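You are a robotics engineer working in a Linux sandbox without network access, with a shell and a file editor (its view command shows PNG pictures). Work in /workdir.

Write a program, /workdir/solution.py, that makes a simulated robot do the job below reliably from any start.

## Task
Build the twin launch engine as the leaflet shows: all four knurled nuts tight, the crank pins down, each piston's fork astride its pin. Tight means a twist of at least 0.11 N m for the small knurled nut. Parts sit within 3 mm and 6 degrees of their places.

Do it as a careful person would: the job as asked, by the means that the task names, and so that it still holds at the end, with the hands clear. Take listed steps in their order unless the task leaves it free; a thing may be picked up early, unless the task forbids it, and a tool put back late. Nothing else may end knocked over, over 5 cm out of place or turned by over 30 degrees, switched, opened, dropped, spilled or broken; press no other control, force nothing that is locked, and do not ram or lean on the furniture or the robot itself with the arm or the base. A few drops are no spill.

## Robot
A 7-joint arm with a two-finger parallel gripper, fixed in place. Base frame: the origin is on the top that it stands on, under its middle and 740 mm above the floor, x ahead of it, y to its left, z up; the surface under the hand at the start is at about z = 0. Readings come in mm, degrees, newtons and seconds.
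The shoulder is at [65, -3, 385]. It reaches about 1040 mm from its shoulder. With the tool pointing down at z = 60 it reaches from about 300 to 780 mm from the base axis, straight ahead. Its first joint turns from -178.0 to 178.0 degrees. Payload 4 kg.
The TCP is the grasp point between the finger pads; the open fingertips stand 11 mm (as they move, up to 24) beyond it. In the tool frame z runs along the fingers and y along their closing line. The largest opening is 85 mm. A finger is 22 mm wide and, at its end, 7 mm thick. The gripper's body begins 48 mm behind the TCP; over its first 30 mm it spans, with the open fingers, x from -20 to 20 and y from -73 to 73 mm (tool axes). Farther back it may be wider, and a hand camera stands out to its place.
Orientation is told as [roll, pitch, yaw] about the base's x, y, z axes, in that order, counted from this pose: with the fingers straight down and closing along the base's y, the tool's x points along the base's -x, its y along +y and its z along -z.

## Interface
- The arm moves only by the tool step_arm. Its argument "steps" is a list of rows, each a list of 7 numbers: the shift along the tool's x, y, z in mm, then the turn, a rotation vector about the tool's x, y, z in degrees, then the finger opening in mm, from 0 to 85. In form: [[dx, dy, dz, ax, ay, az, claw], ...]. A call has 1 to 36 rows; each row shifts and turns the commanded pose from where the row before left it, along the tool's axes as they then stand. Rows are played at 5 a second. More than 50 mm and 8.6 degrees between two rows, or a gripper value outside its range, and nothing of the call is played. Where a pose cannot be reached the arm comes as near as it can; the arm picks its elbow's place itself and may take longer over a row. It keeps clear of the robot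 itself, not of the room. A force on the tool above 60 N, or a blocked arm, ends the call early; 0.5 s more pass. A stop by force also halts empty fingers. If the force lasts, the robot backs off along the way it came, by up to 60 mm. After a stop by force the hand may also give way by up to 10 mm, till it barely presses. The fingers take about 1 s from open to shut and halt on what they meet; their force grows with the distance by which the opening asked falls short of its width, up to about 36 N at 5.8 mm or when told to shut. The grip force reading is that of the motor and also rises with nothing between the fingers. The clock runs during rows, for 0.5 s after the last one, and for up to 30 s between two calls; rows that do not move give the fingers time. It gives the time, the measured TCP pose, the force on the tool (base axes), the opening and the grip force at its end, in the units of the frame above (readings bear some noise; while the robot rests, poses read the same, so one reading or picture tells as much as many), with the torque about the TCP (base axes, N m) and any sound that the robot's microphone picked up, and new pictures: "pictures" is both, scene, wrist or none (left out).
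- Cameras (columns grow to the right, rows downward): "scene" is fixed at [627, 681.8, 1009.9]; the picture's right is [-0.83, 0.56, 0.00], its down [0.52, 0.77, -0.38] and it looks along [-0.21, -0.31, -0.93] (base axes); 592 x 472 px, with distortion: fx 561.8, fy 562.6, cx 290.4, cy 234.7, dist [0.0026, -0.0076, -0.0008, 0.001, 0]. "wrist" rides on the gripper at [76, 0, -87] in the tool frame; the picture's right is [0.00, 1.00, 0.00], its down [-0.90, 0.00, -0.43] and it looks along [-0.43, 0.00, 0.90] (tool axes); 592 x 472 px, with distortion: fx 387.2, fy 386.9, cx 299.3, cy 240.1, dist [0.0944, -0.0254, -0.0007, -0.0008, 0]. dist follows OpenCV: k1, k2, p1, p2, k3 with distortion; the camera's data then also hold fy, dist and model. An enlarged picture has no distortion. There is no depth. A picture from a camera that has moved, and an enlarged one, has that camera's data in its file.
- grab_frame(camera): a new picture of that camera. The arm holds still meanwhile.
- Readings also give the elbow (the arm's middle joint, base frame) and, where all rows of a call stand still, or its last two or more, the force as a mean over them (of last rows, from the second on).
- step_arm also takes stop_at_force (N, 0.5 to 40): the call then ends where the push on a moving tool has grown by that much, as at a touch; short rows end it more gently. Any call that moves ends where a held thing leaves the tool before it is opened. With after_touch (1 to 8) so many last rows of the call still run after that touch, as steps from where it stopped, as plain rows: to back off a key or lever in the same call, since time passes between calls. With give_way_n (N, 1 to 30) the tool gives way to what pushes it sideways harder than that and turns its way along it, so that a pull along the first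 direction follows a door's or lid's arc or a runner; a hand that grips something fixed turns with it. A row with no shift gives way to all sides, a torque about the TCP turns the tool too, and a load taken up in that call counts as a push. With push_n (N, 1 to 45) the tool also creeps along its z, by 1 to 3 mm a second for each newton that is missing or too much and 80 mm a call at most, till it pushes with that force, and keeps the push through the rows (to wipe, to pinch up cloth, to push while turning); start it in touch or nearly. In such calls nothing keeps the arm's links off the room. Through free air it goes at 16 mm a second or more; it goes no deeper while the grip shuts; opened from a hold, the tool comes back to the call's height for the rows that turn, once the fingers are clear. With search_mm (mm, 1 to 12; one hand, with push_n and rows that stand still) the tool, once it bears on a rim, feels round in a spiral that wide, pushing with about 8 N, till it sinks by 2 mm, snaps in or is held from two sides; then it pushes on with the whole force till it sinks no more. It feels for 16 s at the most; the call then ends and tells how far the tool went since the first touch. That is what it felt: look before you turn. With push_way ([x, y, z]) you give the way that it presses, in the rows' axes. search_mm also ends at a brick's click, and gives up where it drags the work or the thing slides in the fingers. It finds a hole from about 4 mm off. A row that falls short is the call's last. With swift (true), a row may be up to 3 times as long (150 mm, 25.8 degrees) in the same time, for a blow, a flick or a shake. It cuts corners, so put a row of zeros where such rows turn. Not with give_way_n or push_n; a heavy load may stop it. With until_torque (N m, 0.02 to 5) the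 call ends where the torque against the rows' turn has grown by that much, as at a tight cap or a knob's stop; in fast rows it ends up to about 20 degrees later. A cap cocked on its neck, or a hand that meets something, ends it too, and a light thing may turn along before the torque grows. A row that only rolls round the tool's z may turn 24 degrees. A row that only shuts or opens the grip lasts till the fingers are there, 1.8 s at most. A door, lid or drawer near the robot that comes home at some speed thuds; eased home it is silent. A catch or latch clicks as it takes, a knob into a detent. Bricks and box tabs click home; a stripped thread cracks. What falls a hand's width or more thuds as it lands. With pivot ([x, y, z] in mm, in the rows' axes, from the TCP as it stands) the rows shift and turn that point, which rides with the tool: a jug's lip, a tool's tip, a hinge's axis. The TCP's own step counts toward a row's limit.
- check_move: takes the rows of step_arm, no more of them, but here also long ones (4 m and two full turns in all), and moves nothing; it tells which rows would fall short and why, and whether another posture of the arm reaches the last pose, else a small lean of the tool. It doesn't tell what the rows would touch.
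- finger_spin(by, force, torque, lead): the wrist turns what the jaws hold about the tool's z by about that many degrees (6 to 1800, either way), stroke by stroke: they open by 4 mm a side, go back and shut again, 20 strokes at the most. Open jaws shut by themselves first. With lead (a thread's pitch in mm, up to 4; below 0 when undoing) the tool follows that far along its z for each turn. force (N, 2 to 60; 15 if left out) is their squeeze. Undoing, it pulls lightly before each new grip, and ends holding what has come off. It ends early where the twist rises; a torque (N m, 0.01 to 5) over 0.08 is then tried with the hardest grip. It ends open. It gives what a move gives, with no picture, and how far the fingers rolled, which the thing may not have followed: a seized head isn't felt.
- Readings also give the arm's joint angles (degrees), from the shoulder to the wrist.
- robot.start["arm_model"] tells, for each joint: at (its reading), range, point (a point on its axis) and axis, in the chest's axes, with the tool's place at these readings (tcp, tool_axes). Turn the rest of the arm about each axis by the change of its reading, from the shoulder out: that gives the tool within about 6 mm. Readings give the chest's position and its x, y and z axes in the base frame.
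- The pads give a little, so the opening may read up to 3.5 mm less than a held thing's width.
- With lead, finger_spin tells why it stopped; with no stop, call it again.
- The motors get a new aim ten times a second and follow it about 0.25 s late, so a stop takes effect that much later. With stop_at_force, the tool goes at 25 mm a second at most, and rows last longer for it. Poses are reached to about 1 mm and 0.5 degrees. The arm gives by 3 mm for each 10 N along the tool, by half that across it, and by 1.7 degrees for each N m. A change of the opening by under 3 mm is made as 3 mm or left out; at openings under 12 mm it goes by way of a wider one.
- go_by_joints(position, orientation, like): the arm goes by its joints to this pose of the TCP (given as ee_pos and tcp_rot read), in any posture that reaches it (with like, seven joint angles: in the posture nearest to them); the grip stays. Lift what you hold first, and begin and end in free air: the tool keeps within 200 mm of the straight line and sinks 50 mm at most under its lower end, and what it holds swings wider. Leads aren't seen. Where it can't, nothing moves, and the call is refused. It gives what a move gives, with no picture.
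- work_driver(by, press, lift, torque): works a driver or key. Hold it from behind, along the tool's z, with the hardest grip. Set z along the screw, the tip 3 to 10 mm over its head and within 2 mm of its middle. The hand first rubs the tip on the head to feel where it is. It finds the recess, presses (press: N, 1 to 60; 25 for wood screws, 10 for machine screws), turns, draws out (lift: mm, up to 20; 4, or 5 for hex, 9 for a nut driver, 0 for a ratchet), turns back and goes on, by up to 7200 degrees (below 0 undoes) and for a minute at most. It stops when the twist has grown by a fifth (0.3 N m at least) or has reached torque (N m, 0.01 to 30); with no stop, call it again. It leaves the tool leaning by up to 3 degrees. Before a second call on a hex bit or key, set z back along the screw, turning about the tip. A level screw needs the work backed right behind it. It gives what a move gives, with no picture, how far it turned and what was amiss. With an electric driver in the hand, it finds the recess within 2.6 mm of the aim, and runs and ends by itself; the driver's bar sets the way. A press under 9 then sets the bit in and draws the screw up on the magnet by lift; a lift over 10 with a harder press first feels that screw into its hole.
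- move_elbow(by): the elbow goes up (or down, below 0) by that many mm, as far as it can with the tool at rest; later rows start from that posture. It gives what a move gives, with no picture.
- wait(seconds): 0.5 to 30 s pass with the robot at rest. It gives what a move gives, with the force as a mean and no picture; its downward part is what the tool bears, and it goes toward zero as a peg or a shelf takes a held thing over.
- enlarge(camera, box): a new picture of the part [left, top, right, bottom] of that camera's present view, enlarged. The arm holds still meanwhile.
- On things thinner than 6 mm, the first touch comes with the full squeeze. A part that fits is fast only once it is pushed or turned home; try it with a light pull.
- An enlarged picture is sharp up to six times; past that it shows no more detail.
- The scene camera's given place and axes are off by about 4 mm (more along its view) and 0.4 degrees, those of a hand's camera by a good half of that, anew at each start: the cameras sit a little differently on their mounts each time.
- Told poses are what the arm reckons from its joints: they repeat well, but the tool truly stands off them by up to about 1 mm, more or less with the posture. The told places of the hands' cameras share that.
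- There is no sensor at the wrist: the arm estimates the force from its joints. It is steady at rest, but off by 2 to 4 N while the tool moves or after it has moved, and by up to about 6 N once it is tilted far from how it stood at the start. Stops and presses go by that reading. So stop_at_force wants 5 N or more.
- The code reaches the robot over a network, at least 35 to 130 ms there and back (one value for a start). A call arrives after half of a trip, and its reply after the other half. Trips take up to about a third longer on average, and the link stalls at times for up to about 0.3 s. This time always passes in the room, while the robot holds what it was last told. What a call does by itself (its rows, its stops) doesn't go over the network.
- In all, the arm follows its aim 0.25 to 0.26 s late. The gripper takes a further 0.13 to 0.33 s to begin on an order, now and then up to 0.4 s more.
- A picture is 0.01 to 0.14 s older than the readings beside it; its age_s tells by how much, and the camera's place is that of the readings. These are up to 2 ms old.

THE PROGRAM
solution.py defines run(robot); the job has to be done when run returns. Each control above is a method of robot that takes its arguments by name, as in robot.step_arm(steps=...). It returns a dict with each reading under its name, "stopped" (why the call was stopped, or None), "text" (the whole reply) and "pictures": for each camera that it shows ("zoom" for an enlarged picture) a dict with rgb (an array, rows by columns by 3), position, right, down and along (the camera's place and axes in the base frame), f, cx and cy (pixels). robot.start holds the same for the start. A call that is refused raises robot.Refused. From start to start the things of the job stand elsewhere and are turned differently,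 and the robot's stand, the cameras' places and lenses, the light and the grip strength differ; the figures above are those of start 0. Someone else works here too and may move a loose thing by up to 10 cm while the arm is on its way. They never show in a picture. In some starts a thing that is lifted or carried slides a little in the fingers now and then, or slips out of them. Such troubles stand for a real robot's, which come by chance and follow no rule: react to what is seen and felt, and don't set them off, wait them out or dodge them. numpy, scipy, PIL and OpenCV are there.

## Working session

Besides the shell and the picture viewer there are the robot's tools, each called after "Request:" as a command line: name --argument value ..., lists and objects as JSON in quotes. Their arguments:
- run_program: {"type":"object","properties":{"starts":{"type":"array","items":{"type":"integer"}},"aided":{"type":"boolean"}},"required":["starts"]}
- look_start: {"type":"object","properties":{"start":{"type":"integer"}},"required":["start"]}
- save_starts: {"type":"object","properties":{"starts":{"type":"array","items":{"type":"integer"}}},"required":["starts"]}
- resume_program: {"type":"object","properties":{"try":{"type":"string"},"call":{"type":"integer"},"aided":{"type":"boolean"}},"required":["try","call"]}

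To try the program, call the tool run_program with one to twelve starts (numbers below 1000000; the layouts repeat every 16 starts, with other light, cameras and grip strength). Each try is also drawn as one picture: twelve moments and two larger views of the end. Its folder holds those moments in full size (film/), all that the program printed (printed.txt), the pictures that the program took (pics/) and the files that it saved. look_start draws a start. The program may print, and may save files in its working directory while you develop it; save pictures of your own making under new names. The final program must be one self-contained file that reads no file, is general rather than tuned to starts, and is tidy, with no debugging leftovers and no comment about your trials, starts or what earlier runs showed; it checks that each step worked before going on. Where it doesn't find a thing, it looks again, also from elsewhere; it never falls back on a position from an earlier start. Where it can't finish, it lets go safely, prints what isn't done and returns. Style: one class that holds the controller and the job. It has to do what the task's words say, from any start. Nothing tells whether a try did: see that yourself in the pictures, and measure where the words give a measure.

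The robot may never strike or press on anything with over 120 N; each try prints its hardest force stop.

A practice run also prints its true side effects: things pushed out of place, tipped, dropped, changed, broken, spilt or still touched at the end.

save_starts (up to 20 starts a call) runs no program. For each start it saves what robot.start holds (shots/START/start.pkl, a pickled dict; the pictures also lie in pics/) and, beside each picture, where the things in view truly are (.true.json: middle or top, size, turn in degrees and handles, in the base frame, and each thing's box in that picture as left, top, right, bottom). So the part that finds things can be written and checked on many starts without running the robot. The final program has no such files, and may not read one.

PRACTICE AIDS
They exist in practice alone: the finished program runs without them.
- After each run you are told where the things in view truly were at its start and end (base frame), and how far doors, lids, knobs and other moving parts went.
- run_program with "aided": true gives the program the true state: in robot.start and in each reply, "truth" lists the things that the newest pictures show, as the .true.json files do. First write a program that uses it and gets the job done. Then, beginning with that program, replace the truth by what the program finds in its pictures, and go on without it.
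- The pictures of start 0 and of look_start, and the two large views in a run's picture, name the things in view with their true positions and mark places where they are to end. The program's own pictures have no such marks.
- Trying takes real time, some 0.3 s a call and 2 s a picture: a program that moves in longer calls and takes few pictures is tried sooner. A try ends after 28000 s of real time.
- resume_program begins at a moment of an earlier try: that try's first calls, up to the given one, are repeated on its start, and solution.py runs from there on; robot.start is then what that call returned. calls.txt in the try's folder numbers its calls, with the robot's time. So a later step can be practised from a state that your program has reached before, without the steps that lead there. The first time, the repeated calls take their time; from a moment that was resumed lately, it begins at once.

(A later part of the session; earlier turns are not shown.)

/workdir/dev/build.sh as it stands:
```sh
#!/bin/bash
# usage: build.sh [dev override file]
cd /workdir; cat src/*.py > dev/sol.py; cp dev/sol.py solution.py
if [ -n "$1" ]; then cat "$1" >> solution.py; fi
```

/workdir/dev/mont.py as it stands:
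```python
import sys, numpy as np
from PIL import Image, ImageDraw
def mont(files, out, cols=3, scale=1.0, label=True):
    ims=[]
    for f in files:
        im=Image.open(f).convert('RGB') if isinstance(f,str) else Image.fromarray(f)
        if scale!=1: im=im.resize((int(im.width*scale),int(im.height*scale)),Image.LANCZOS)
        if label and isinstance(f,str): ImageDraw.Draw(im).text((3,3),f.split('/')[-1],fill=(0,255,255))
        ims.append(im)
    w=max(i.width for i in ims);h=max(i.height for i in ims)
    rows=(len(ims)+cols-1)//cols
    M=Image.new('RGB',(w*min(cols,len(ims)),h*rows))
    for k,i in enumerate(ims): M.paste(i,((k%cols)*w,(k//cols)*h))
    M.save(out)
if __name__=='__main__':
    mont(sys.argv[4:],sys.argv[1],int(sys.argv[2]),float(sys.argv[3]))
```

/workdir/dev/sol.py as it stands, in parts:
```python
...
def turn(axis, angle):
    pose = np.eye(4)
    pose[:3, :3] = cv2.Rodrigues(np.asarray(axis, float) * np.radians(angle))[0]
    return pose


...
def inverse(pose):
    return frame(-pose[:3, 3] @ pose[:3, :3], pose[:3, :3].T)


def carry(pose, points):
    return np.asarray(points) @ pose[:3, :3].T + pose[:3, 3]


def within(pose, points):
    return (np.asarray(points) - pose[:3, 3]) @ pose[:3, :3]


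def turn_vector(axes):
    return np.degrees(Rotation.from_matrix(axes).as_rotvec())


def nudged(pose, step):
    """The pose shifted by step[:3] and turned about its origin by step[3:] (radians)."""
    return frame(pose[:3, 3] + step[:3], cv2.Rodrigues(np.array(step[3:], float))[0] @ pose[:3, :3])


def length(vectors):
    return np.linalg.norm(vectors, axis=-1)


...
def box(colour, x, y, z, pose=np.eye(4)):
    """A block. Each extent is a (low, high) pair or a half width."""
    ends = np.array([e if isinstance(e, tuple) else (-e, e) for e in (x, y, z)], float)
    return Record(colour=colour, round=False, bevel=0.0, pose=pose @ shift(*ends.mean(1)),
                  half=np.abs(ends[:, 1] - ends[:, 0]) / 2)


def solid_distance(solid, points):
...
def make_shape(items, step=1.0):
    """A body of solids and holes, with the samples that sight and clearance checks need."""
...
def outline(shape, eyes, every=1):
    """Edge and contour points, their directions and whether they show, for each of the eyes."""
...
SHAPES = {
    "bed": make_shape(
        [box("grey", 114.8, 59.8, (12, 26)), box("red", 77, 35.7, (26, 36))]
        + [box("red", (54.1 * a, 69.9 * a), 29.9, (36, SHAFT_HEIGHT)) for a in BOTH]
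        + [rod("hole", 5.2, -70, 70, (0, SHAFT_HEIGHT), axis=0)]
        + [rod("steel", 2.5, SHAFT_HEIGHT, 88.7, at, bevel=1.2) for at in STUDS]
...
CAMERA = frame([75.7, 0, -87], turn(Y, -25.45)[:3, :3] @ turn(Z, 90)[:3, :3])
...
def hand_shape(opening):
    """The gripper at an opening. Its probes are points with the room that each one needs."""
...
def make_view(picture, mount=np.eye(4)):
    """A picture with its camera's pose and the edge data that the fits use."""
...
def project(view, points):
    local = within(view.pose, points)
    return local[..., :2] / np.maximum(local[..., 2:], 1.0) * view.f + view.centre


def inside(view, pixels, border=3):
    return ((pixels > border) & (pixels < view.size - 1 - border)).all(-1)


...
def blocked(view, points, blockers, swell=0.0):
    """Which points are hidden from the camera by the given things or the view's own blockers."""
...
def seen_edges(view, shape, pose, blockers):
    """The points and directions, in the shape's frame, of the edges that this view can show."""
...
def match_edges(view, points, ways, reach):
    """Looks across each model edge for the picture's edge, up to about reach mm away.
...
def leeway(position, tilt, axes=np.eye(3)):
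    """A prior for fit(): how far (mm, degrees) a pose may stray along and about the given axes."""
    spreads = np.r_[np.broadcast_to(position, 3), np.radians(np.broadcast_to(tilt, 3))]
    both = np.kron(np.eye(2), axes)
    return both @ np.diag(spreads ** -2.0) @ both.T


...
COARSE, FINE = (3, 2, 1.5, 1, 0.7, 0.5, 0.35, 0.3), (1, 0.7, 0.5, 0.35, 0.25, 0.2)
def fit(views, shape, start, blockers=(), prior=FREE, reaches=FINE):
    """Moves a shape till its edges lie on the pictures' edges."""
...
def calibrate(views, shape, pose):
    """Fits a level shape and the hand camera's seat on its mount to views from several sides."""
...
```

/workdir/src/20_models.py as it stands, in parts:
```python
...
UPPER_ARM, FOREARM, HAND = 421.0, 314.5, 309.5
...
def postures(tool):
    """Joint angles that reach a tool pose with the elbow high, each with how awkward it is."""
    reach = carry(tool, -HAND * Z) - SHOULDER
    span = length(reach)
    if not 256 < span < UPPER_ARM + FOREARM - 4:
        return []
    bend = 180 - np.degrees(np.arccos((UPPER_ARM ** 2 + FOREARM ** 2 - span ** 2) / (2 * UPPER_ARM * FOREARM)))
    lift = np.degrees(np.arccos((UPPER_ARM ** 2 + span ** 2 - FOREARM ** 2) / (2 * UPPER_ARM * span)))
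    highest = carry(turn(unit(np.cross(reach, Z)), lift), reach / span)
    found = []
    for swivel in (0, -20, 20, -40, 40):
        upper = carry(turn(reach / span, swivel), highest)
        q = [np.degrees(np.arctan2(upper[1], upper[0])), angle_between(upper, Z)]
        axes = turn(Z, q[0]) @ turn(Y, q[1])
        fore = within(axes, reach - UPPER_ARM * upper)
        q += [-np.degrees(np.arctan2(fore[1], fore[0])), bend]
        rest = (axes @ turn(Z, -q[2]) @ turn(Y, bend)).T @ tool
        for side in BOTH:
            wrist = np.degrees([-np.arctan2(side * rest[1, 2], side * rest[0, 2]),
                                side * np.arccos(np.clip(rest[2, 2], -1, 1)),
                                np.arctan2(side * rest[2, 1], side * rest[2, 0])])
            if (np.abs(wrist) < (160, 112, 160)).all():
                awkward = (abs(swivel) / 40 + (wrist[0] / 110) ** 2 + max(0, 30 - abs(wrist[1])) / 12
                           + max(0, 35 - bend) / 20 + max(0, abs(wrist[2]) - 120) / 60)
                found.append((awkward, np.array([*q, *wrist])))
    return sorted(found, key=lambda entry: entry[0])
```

```bash
cd /workdir; uniq runs/007_start0/printed.txt | cut -c1-900 | head -40
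```

```text
{'at': [61.53, 19.12, -5.42, 100.14, 2.0, 60.81, 112.31], 'range': [[-175.0, 175.0], [-126.0, 126.0], [-175.0, 175.0], [2.0, 145.0], [-175.0, 175.0], [-117.0, 117.0], [-175.0, 175.0]], 'point': [[60.0, 0.0, -128.3], [64.7, -2.6, 0.0], [103.2, 55.0, 198.8], [130.2, 118.1, 397.8], [193.6, 288.9, 296.4], [228.6, 374.5, 244.8], [228.4, 374.7, 77.3]], 'axis': [[0.0, 0.0, 1.0], [-0.8791, 0.4767, 0.0], [-0.1561, -0.2879, -0.9448], [-0.9177, 0.3962, 0.0309], [-0.3322, -0.8076, 0.4873], [-0.9247, 0.3806, 0.0004], [0.0002, -0.0005, 1.0]], 'slides': [False, False, False, False, False, False, False], 'tcp': [228.4, 374.8, -64.7], 'tool_axes': [[-1.0, 0.0011, 0.0002], [0.0011, 1.0, 0.0005], [-0.0002, 0.0005, -1.0]]}
spot [np.float64(0.41), np.float64(0.27), np.float64(0.3), np.float64(0.17), np.float64(0.22), np.float64(0.12), np.float64(0.11), np.float64(0.14)] [424. 266.   2.]
OK  [ 61.  15.  -7.  90.   2.  75. 113.] [38. 39. -0. 72.  0. 69.  7.] [38. 39.  0. 72. -0. 69.  7.] [502. 343. 287.] dev 26 sink 0
OK  [38. 39.  0. 72. -0. 69.  7.] [50. 26. -0. 97.  0. 58. 85.] [49. 26. -2. 97.  1. 57. 84.] [346. 343. 287.] dev 9 sink 0
OK  [49. 26. -2. 97.  1. 57. 84.] [  77.   21.   56.  116.  -21.   55. -145.] [  78.   18.   57.  117.  -19.   54. -146.] [346. 188. 287.] dev 11 sink 10
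OK  [  78.   18.   57.  117.  -19.   54. -146.] [ 23.  29.  -0.  90.  -0.  60. -68.] [ 24.  29.   1.  90.  -1.  60. -68.] [502. 188. 287.] dev 7 sink 5
kit [425. 268.  -0.] [  0.  -0. 180.] [-0.  0. -3.] [0. 0. 0.] [np.float64(0.29), np.float64(0.26), np.float64(0.36), np.float64(0.29)]
OK  [ 24.  29.   1.  90.  -1.  60. -68.] [ 17.  38.  -0.  56.  -0.  56. -17.] [ 16.  38.  -1.  56.   1.  56. -17.] [755. 207. 430.] dev 18 sink 0
OK  [ 16.  38.  -1.  56.   1.  56. -17.] [ 24.  29.   0.  63.  -0.  87. -84.] [ 24.  29.   0.  64.  -0.  87. -83.] [535. 207. 430.] dev 12 sink 9
OK  [ 24.  29.   0.  64.  -0.  87. -83.] [ 39.   3.   0.  99.  -0.  78. -99.] [ 35.   3.  -5.  99.   0.  78. -99.] [315. 208. 430.] dev 18 sink 0
OK  [ 35.   3.  -5.  99.   0.  78. -99.] [-100.   26. -180.  122.   -0.   68.  -20.] [ -92.   26. -171.  122.    4.   68.  -20.] [ 95. 208. 430.] dev 56 sink 49
NO  [ -92.   26. -171.  122.    4.   68.  -20.] [85. 12. -0. 88.  0. 80.  5.]  [ 96. 398. 430.] dev 43 sink 40
NO  [ -92.   26. -171.  122.    4.   68.  -20.] [ 85.  12.  -0.  88.  -0.  80. -25.]  [ 96. 398. 430.] dev 43 sink 40
NO  [ -92.   26. -171.  122.    4.   68.  -20.] [85. 12. -0. 88.  0. 80. 35.]  [ 96. 398. 430.] dev 43 sink 40
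OK  [ -92.   26. -171.  122.    4.   68.  -20.] [ -95.    5. -180.  109.    0.   61.    5.] [ -78.    4. -160.  108.    1.   61.    8.] [ 91. 348. 430.] dev 8 sink 0
OK  [ -78.    4. -160.  108.    1.   61.    8.] [57. 22. -0. 74.  0. 84. 33.] [55. 22. -3. 74.  1. 84. 32.] [316. 398. 430.] dev 59 sink 0
OK  [55. 22. -3. 74.  1. 84. 32.] [40. 32. -0. 60.  0. 73. 20.] [39. 32. -1. 60.  1. 73. 20.] [536. 397. 430.] dev 13 sink 1
OK  [39. 32. -1. 60.  1. 73. 20.] [30. 42.  0. 48.  0. 60. 30.] [29. 42. -1. 48.  0. 60. 30.] [712. 372. 430.] dev 7 sink 1
```

```bash
cd /workdir; python - <<'EOF'
s=open('src/20_models.py').read()
old=s[s.index("        axes = turn(Z, q[0]) @ turn(Y, q[1])\n"):s.index("        rest = (axes @ turn(Z, -q[2])")]
new='''        if upper[:2] @ reach[:2] < 0:
            q = [np.degrees(np.arctan2(-upper[1], -upper[0])), -q[1]]
        axes = turn(Z, q[0]) @ turn(Y, q[1])
        fore = within(axes, reach - UPPER_ARM * upper)
        q += [-np.degrees(np.arctan2(fore[1], fore[0])), bend]
'''
s=s.replace(old,new)
s=s.replace("if (np.abs(wrist) < (160, 112, 160)).all():","if (np.abs([q[0], q[2], *wrist]) < (165, 120, 160, 112, 160)).all():")
open('src/20_models.py','w').write(s)
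EOF
dev/build.sh; cat > /tmp/v.py <<'EOF'
import sys,pickle; sys.path.insert(0,'/workdir/dev')
from mont import mont
d=pickle.load(open('/workdir/runs/006_start0/survey.pkl','rb'))
n0,n1,n2,n3=d['n']; print(d['n'])
mont([p[0]['rgb'] for p in d['log'][n0:n1]],'/tmp/a.png',4,0.75)
EOF
python /tmp/v.py
```

```text
(5, 21, 31, 31)
```

View /tmp/a.png

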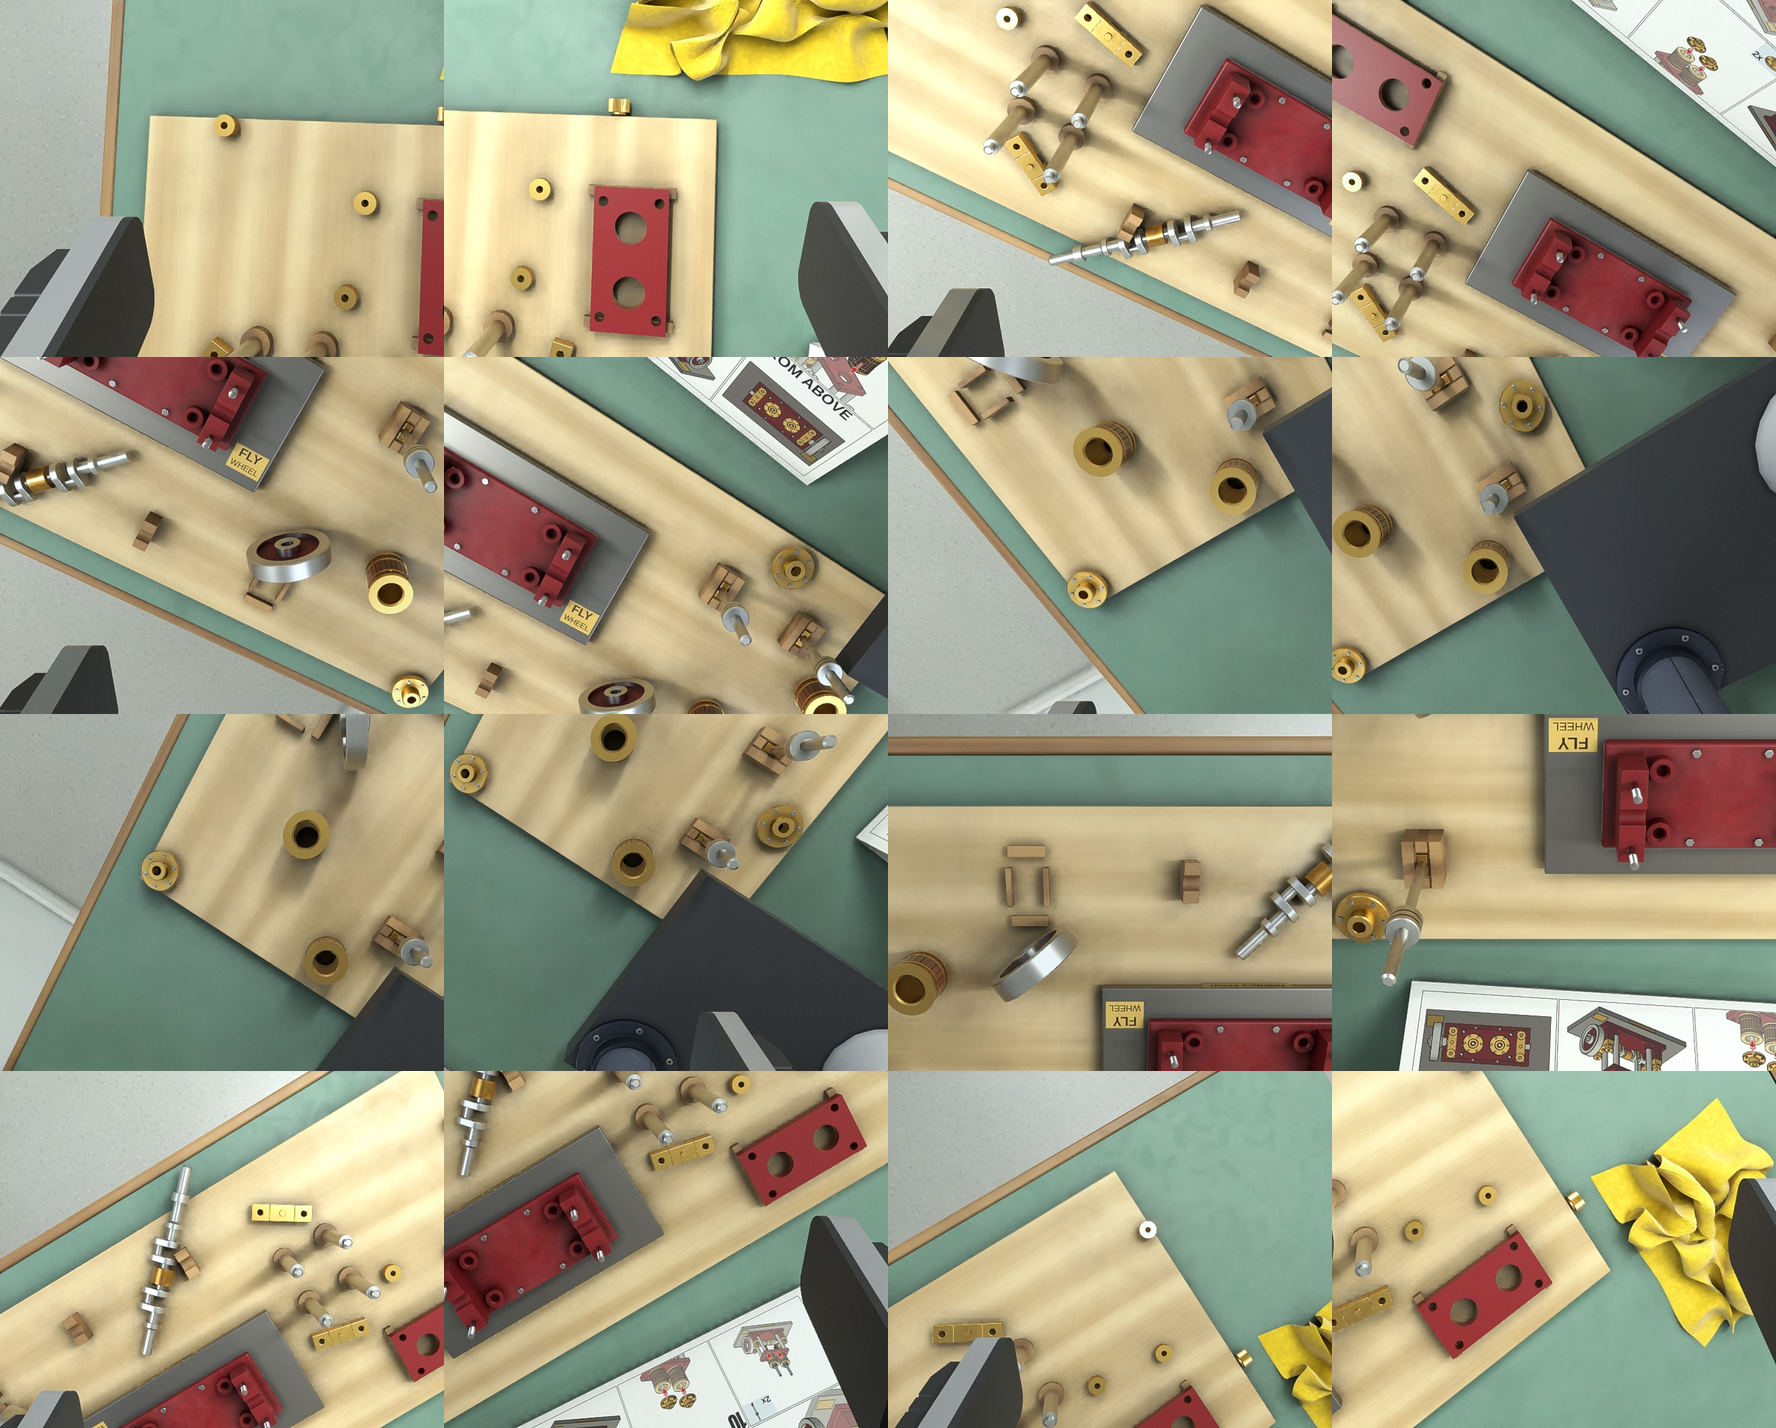

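```bash
cd /workdir
cat runs/006_start0/pics/015_zoom.json | head -c 700; cat > /tmp/v.py <<'EOF'
import sys,pickle; sys.path.insert(0,'/workdir/dev')
from mont import mont
from sol import *
d=pickle.load(open('/workdir/runs/006_start0/survey.pkl','rb'))
n0,n1,n2,n3=d['n']
ims=[]
for k in (1,2,4,6,9,12):
    v=make_view(d['log'][n0+k][0],d['mount'])
    s=np.sqrt(length(v.tensor)); print(v.noise, np.percentile(s,[50,80,90,95,99]))
    im=np.uint8(np.clip(s*255/1.2,0,255)); ims.append(np.dstack([im]*3))
mont(ims,'/tmp/a.png',3,1)
mont([p[0]['rgb'] for p in d['log'][n1:n2]],'/tmp/b.png',4,0.7)
EOF
python /tmp/v.py
```

```text
{"position": [780.7, 192.9, 541.3], "right": [0.0368, -0.9893, -0.1412], "down": [-0.9977, -0.0284, -0.0616], "along": [0.0569, 0.1432, -0.9881], "f": 958.1, "cx": 522.1, "cy": 133.6, "age_s": 0.04}0.05112438648939133 [0.04978364 0.18988047 0.42037841 0.95228711 2.37616901]
0.08138333261013031 [0.07984141 0.28334121 0.67887869 1.17342869 2.18077372]
0.0784284919500351 [0.07688178 0.26339287 0.64162023 1.19815477 2.43167424]
0.052195172756910324 [0.050883   0.15201861 0.32336246 0.67951038 1.87482428]
0.048808738589286804 [0.04690241 0.15701167 0.32747588 0.68248683 2.05695652]
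0.08005953580141068 [0.07872229 0.25636889 0.56114077 1.00929971 2.09006725]
```

View /tmp/a.png

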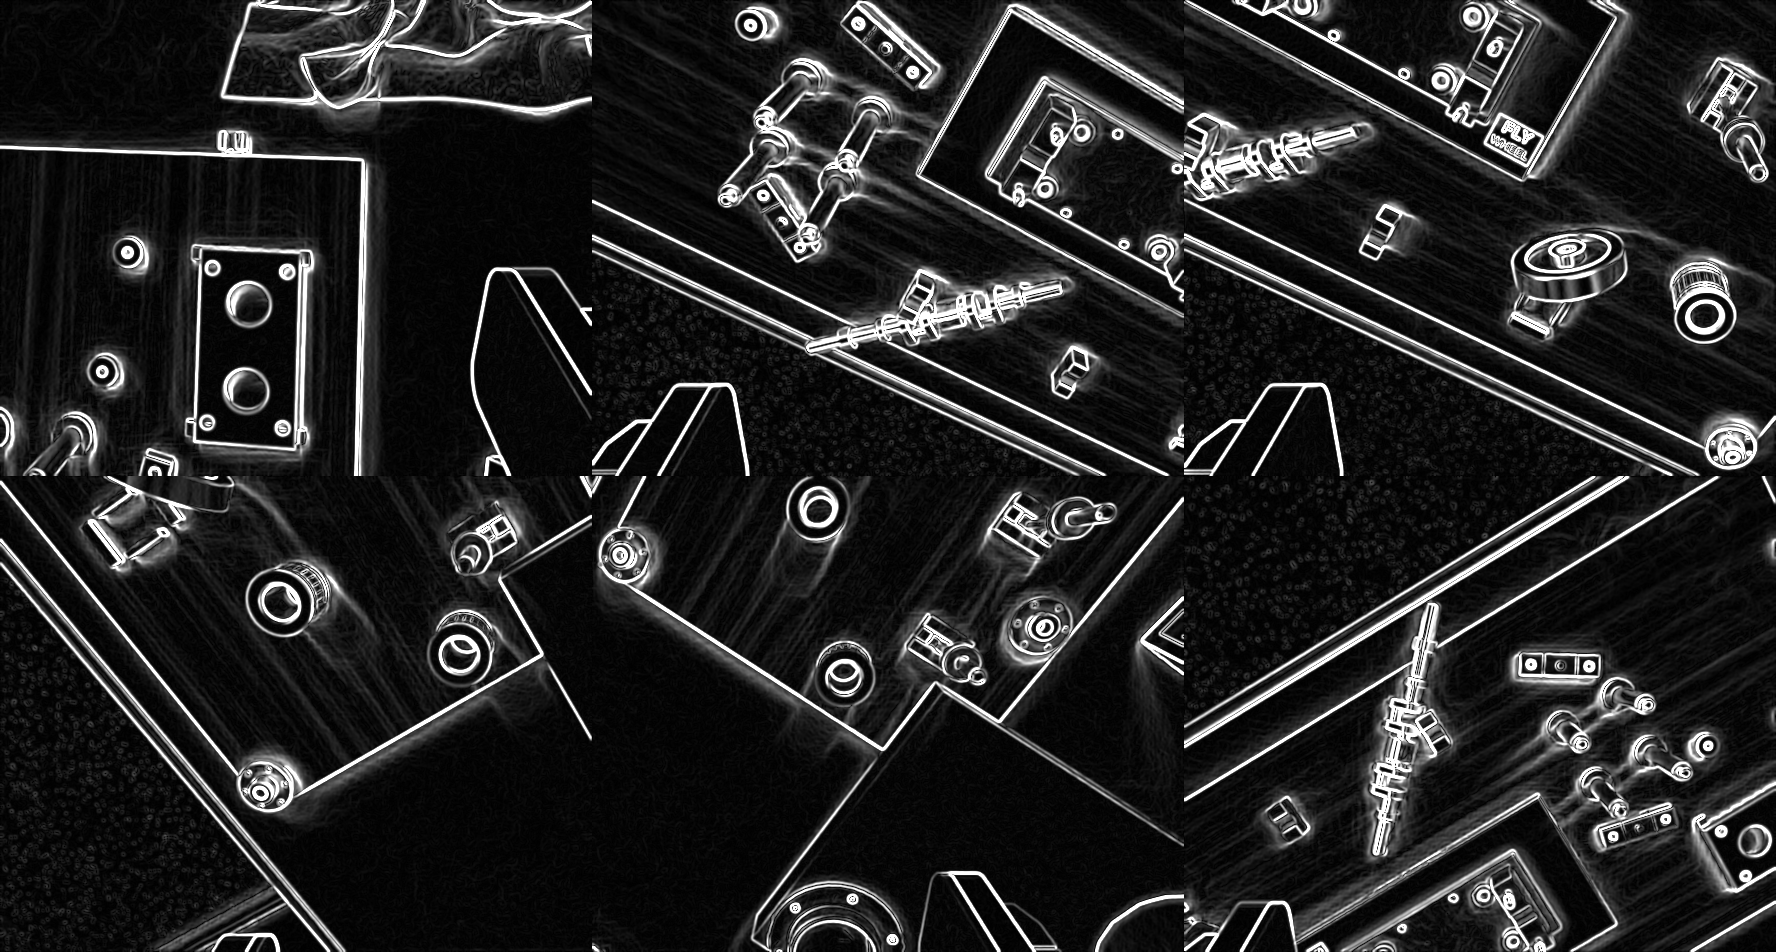

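View /tmp/b.png

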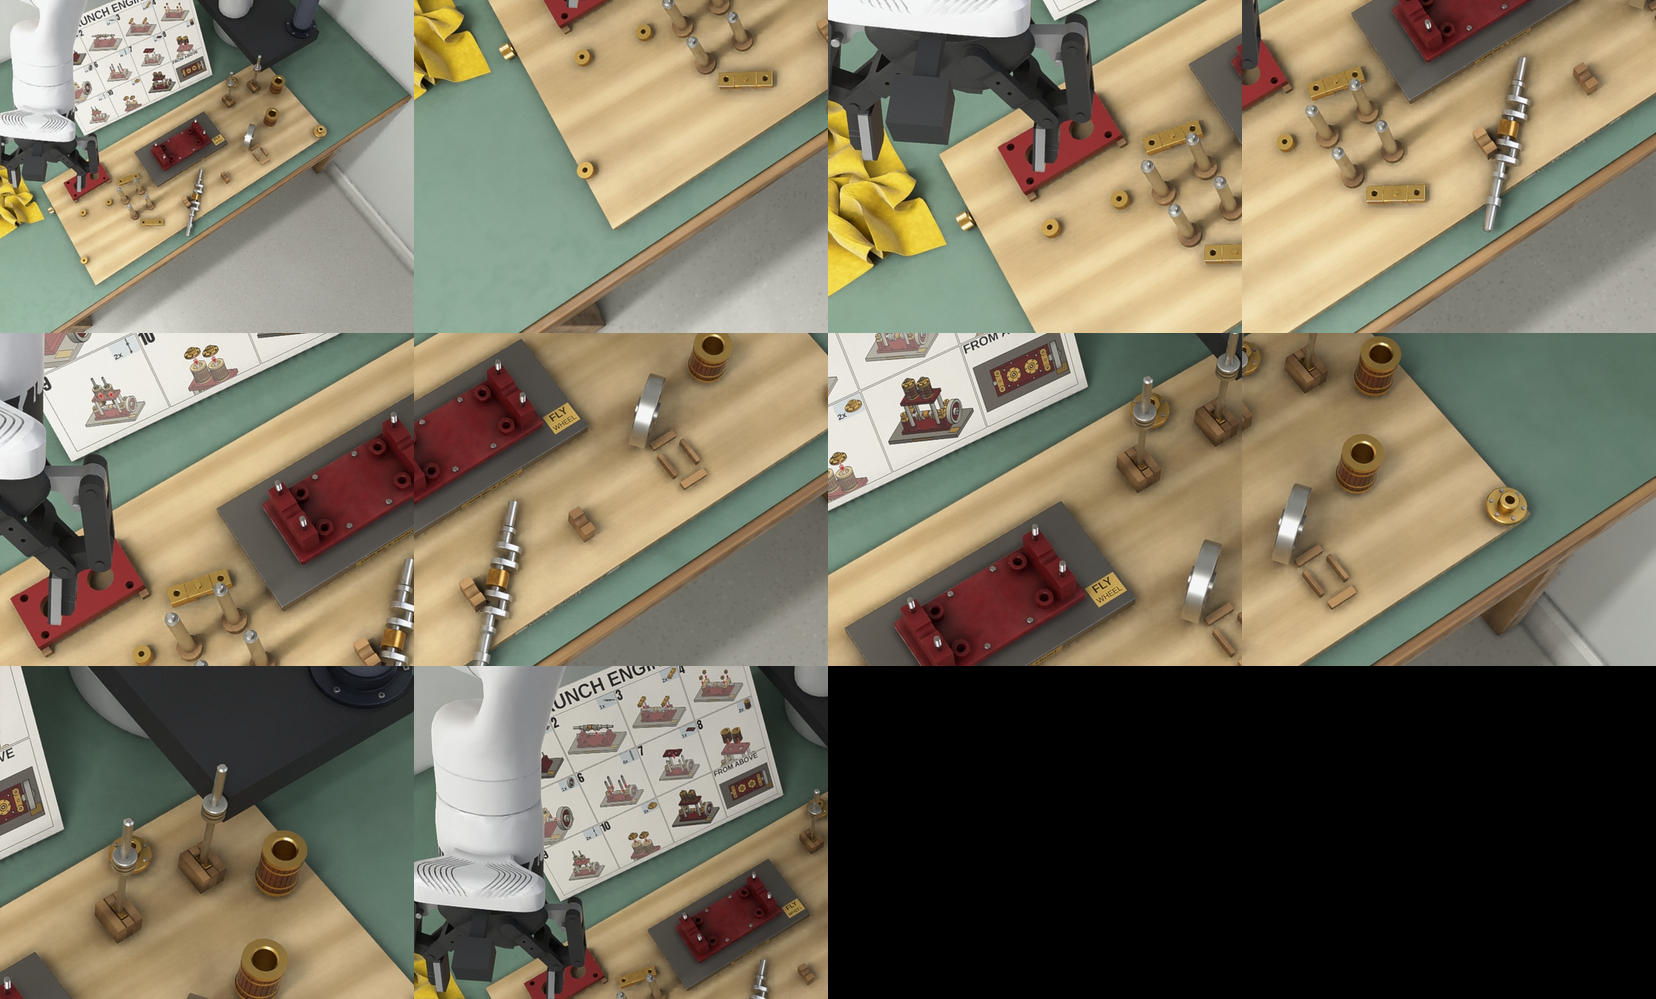

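```bash
cd /workdir; cat > dev/ov.py <<'EOF'
import sys, json, glob, pickle; sys.path.insert(0,'/workdir/dev')
from mont import mont
from sol import *
np.set_printoptions(precision=2, suppress=True, linewidth=200)
def thing(kind,pose): return Record(kind=kind,shape=SHAPES[kind],pose=pose)
def draw(v, things, up=1, blockers=(), col=(255,0,255)):
    im=cv2.resize(v.rgb,None,fx=up,fy=up,interpolation=cv2.INTER_CUBIC)
    for t in things:
        p,w,s=outline(t.shape,within(t.pose,v.pose[:3,3])); p=carry(t.pose,p[0][s[0]])
        p=p[within(v.pose,p)[:,2]>5]
        if len(blockers): p=p[~blocked(v,p,[b for b in blockers if b is not t])]
        q=project(v,p); q=q[inside(v,q,0)]
        q=np.round((q+.5)*up-.5).astype(int); im[q[:,1],q[:,0]]=col
    return im
def crop(v,im,point,half,up=1):
    c=(project(v,np.asarray(point,float))+.5)*up; return cv2.getRectSubPix(im,(2*half,2*half),tuple(map(float,c)))
def loadpic(run,n):
    f=glob.glob(f'{run}/pics/{n:03d}_zoom.png')[0]; d=json.load(open(f[:-4]+'.json')); d['rgb']=cv2.imread(f)[...,::-1].copy(); return d
EOF
cat > /tmp/v.py <<'EOF'
import sys; sys.path.insert(0,'/workdir/dev')
from ov import *
d=pickle.load(open('/workdir/runs/006_start0/survey.pkl','rb'))
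n0,n1,n2,n3=d['n']; K=d['kit']
vs=[make_view(p[0],d['mount']) for p in d['log'][n0:n1]]
T=[thing(k,K) for k in ('bed','board','rests','cloth')]+[thing('stand',np.eye(4))]
ims=[]
for k,pt in ((10,(165,-140,15)),(4,(165,-140,15)),(10,(50,-140,25)),(4,(50,-140,25)),(1,(-262,57,20)),(13,(-262,57,20)),(11,(195,50,25)),(5,(195,50,25)),(9,(320,80,100)),(7,(320,80,100))):
    v=vs[k]; ims.append(crop(v,draw(v,T,3),carry(K,pt),190,3))
mont(ims,'/tmp/a.png',5,1)
EOF
python /tmp/v.py
```

```text
(no output)
```

View /tmp/a.png

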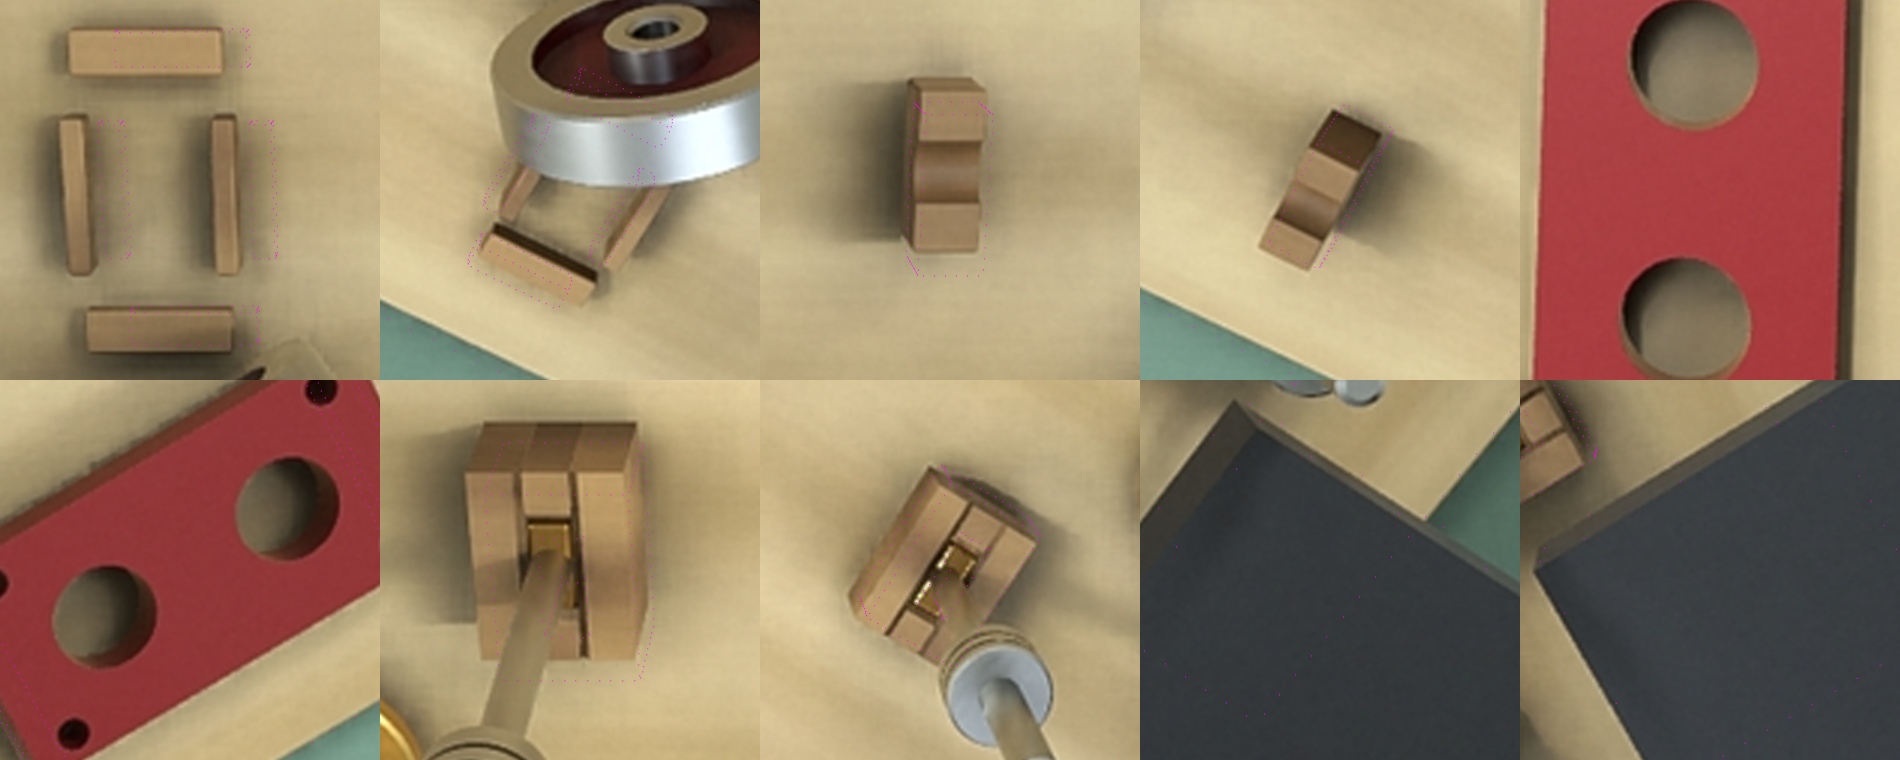

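```bash
cd /workdir; cat > dev/dims.py <<'EOF'
from ov import *
def dimfit(views, build, names, start, pose, blockers=(), reaches=(4,3,2,2,1.5,1,1,0.7,0.5,0.4), step=1.0, free_pose=False, prior=0.02):
    """build(dict)->list of solids. Fits the named sizes via the SDF's change at edge points."""
    val=dict(start); poses = pose if isinstance(pose,list) else [pose]
    if not isinstance(pose,list): views=[views]
    for reach in reaches:
        items=build(val); shape=make_shape(items,step)
        n=len(names); N=n+6*len(poses); H=np.eye(N)*prior; g=np.zeros(N); sc=ex=0
        if not free_pose: H[n:,n:]+=np.eye(N-n)*1e12
        alts=[]
        for nm in names:
            v2=dict(val); v2[nm]+=0.01; alts.append(build(v2))
        for k,(P,vs) in enumerate(zip(poses,views)):
          for v in vs:
            p,w,sp=seen_edges(v,shape,P,blockers)
            if not len(p): continue
            pw=carry(P,p); m=match_edges(v,pw,w@P[:3,:3].T,reach)
            d=np.array([np.abs(solid_distance(s,p)) for s in items])
            # owner: solid on whose edge the point lies (prefer holes)
            e=[]
            for s in items:
                l=np.abs(within(s.pose,p))
                gap=np.c_[np.abs(np.hypot(l[:,0],l[:,1])-s.half[0]),np.abs(l[:,2]-s.half[2])] if s.round else np.sort(np.abs(l-s.half),1)[:,:2]
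                e.append(np.minimum(gap.sum(1),3))
            own=np.argmin(d*5+np.array(e)*0.1,0)
            J=np.zeros((len(p),N))
            for i,alt in enumerate(alts):
                for j,(s,t) in enumerate(zip(items,alt)):
                    sel=own==j
                    if sel.any():
                        q=carry(t.pose,within(s.pose,p[sel])/s.half*t.half)
                        J[sel,i]=(((q-p[sel])/0.01)@P[:3,:3].T*m.across[sel]).sum(1)
            J[:,n+6*k:n+6*k+6]=np.c_[m.across,np.cross(pw-P[:3,3],m.across)]
            wt=sp*m.extent*m.match/m.variance
            H+=J.T@(J*wt[:,None]); g+=J.T@(wt*m.offset); sc+=sp*m.extent@m.match; ex+=sp*m.extent.sum()
        st=np.linalg.solve(H+np.eye(N)*0.5,g)
        for i,nm in enumerate(names): val[nm]+=st[i]
        poses=[nudged(P,st[n+6*k:n+6*k+6]) for k,P in enumerate(poses)]
    sd=np.sqrt(np.diag(np.linalg.inv(H)))
    print(' '.join(f'{nm}={val[nm]:.2f}({sd[i]:.2f})' for i,nm in enumerate(names)),'score %.2f'%(sc/ex))
    return val, make_shape(build(val),step), poses
EOF
cat > /tmp/v.py <<'EOF'
import sys,time; sys.path.insert(0,'/workdir/dev')
from dims import *
d=pickle.load(open('/workdir/runs/006_start0/survey.pkl','rb'))
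n0,n1,n2,n3=d['n']; K=d['kit']
def mk(e):
    v=make_view(e[0],d['mount']); v.blockers=[Record(shape=hand_shape(85),pose=v.told@inverse(CAMERA))]; return v
near=[mk(p) for p in d['log'][1:n0]]; far=[mk(p) for p in d['log'][n0:n1]]
fb=[v for v in far if inside(v,project(v,carry(K,SHAPES['bed'].edges))).mean()>0.3]
print(len(fb))
for name,vs in (('near',near),('far',fb),('all',near+fb)):
    t=time.time(); P,M=calibrate(vs,SHAPES['bed'],K); print(name,P[:3,3],turn_vector(P[:3,:3]),M[:3,3],turn_vector(M[:3,:3]),time.time()-t)
for v in far: v.pose=v.told@M
for v in near+fb:
    f=fit([v],SHAPES['bed'],P,prior=leeway(3,0.01),reaches=COARSE); print(within(P,f.pose[:3,3]),round(f.score,2))
pickle.dump((P,M),open('/tmp/pm.pkl','wb'))
dimfit(far,lambda p:[box('wood',(p['a'],p['b']),(p['c'],p['d']),(0,p['h']))],'abcdh',dict(a=-370,b=370,c=-195,d=115,h=12),P,step=3)
EOF
python /tmp/v.py
```

```text
8
near [425.4  269.78  -0.05] [  0.07  -0.07 179.78] [-0.67 -1.01 -3.07] [-0.04  0.15  0.15] 0.5020468235015869
far [424.71 269.21  -0.03] [  0.07  -0.07 179.93] [-0.05 -3.23 -2.01] [-0.33  0.07 -0.02] 0.9286327362060547
all [425.07 269.58  -0.15] [  -0.07    0.1  -179.96] [-0.92 -1.06 -2.38] [-0.05  0.18 -0.1 ] 1.5251362323760986
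[-0.07 -0.02 -0.7 ] 0.52
[-0.89  0.04 -0.91] 0.53
[-0.53 -1.61 -0.97] 0.35
[ 0.32 -1.27 -1.3 ] 0.39
[ 0.38 -1.16 -1.47] 0.46
[ 0.34 -1.02 -0.99] 0.45
[ 0.14 -0.67  0.86] 0.47
[0.31 1.59 6.66] 0.39
[ 0.03 -0.13 -0.2 ] 0.54
[-0.18  0.62 -2.02] 0.47
[-0.08  0.15 -0.13] 0.48
[ 0.25  0.17 -0.33] 0.48
a=-369.43(0.02) b=370.22(0.02) c=-190.09(0.01) d=119.26(0.01) h=12.86(0.03) score 0.68
```

```bash
cd /workdir; cat > /tmp/c.py <<'EOF'
import sys,time; sys.path.insert(0,'/workdir/dev')
from dims import *
d=pickle.load(open('/workdir/runs/006_start0/survey.pkl','rb'))
n0,n1,n2,n3=d['n']; K=d['kit']
def mk(e):
    v=make_view(e[0],d['mount']); v.blockers=[Record(shape=hand_shape(85),pose=v.told@inverse(CAMERA))]; return v
near=[mk(p) for p in d['log'][1:n0]]; far=[mk(p) for p in d['log'][n0:n1]]
fb=[v for v in far if inside(v,project(v,carry(K,SHAPES['bed'].edges))).mean()>0.3]
P,M=pickle.load(open('/tmp/pm.pkl','rb'))
for v in near+far: v.pose=v.told@M
EOF
cat /tmp/c.py > /tmp/v.py; cat >> /tmp/v.py <<'EOF'
mont([draw(v,[thing('bed',P)],2,col=(0,255,255))[60:860] for v in near],'/tmp/a.png',2,0.8)
EOF
python /tmp/v.py
```

```text
(no output)
```

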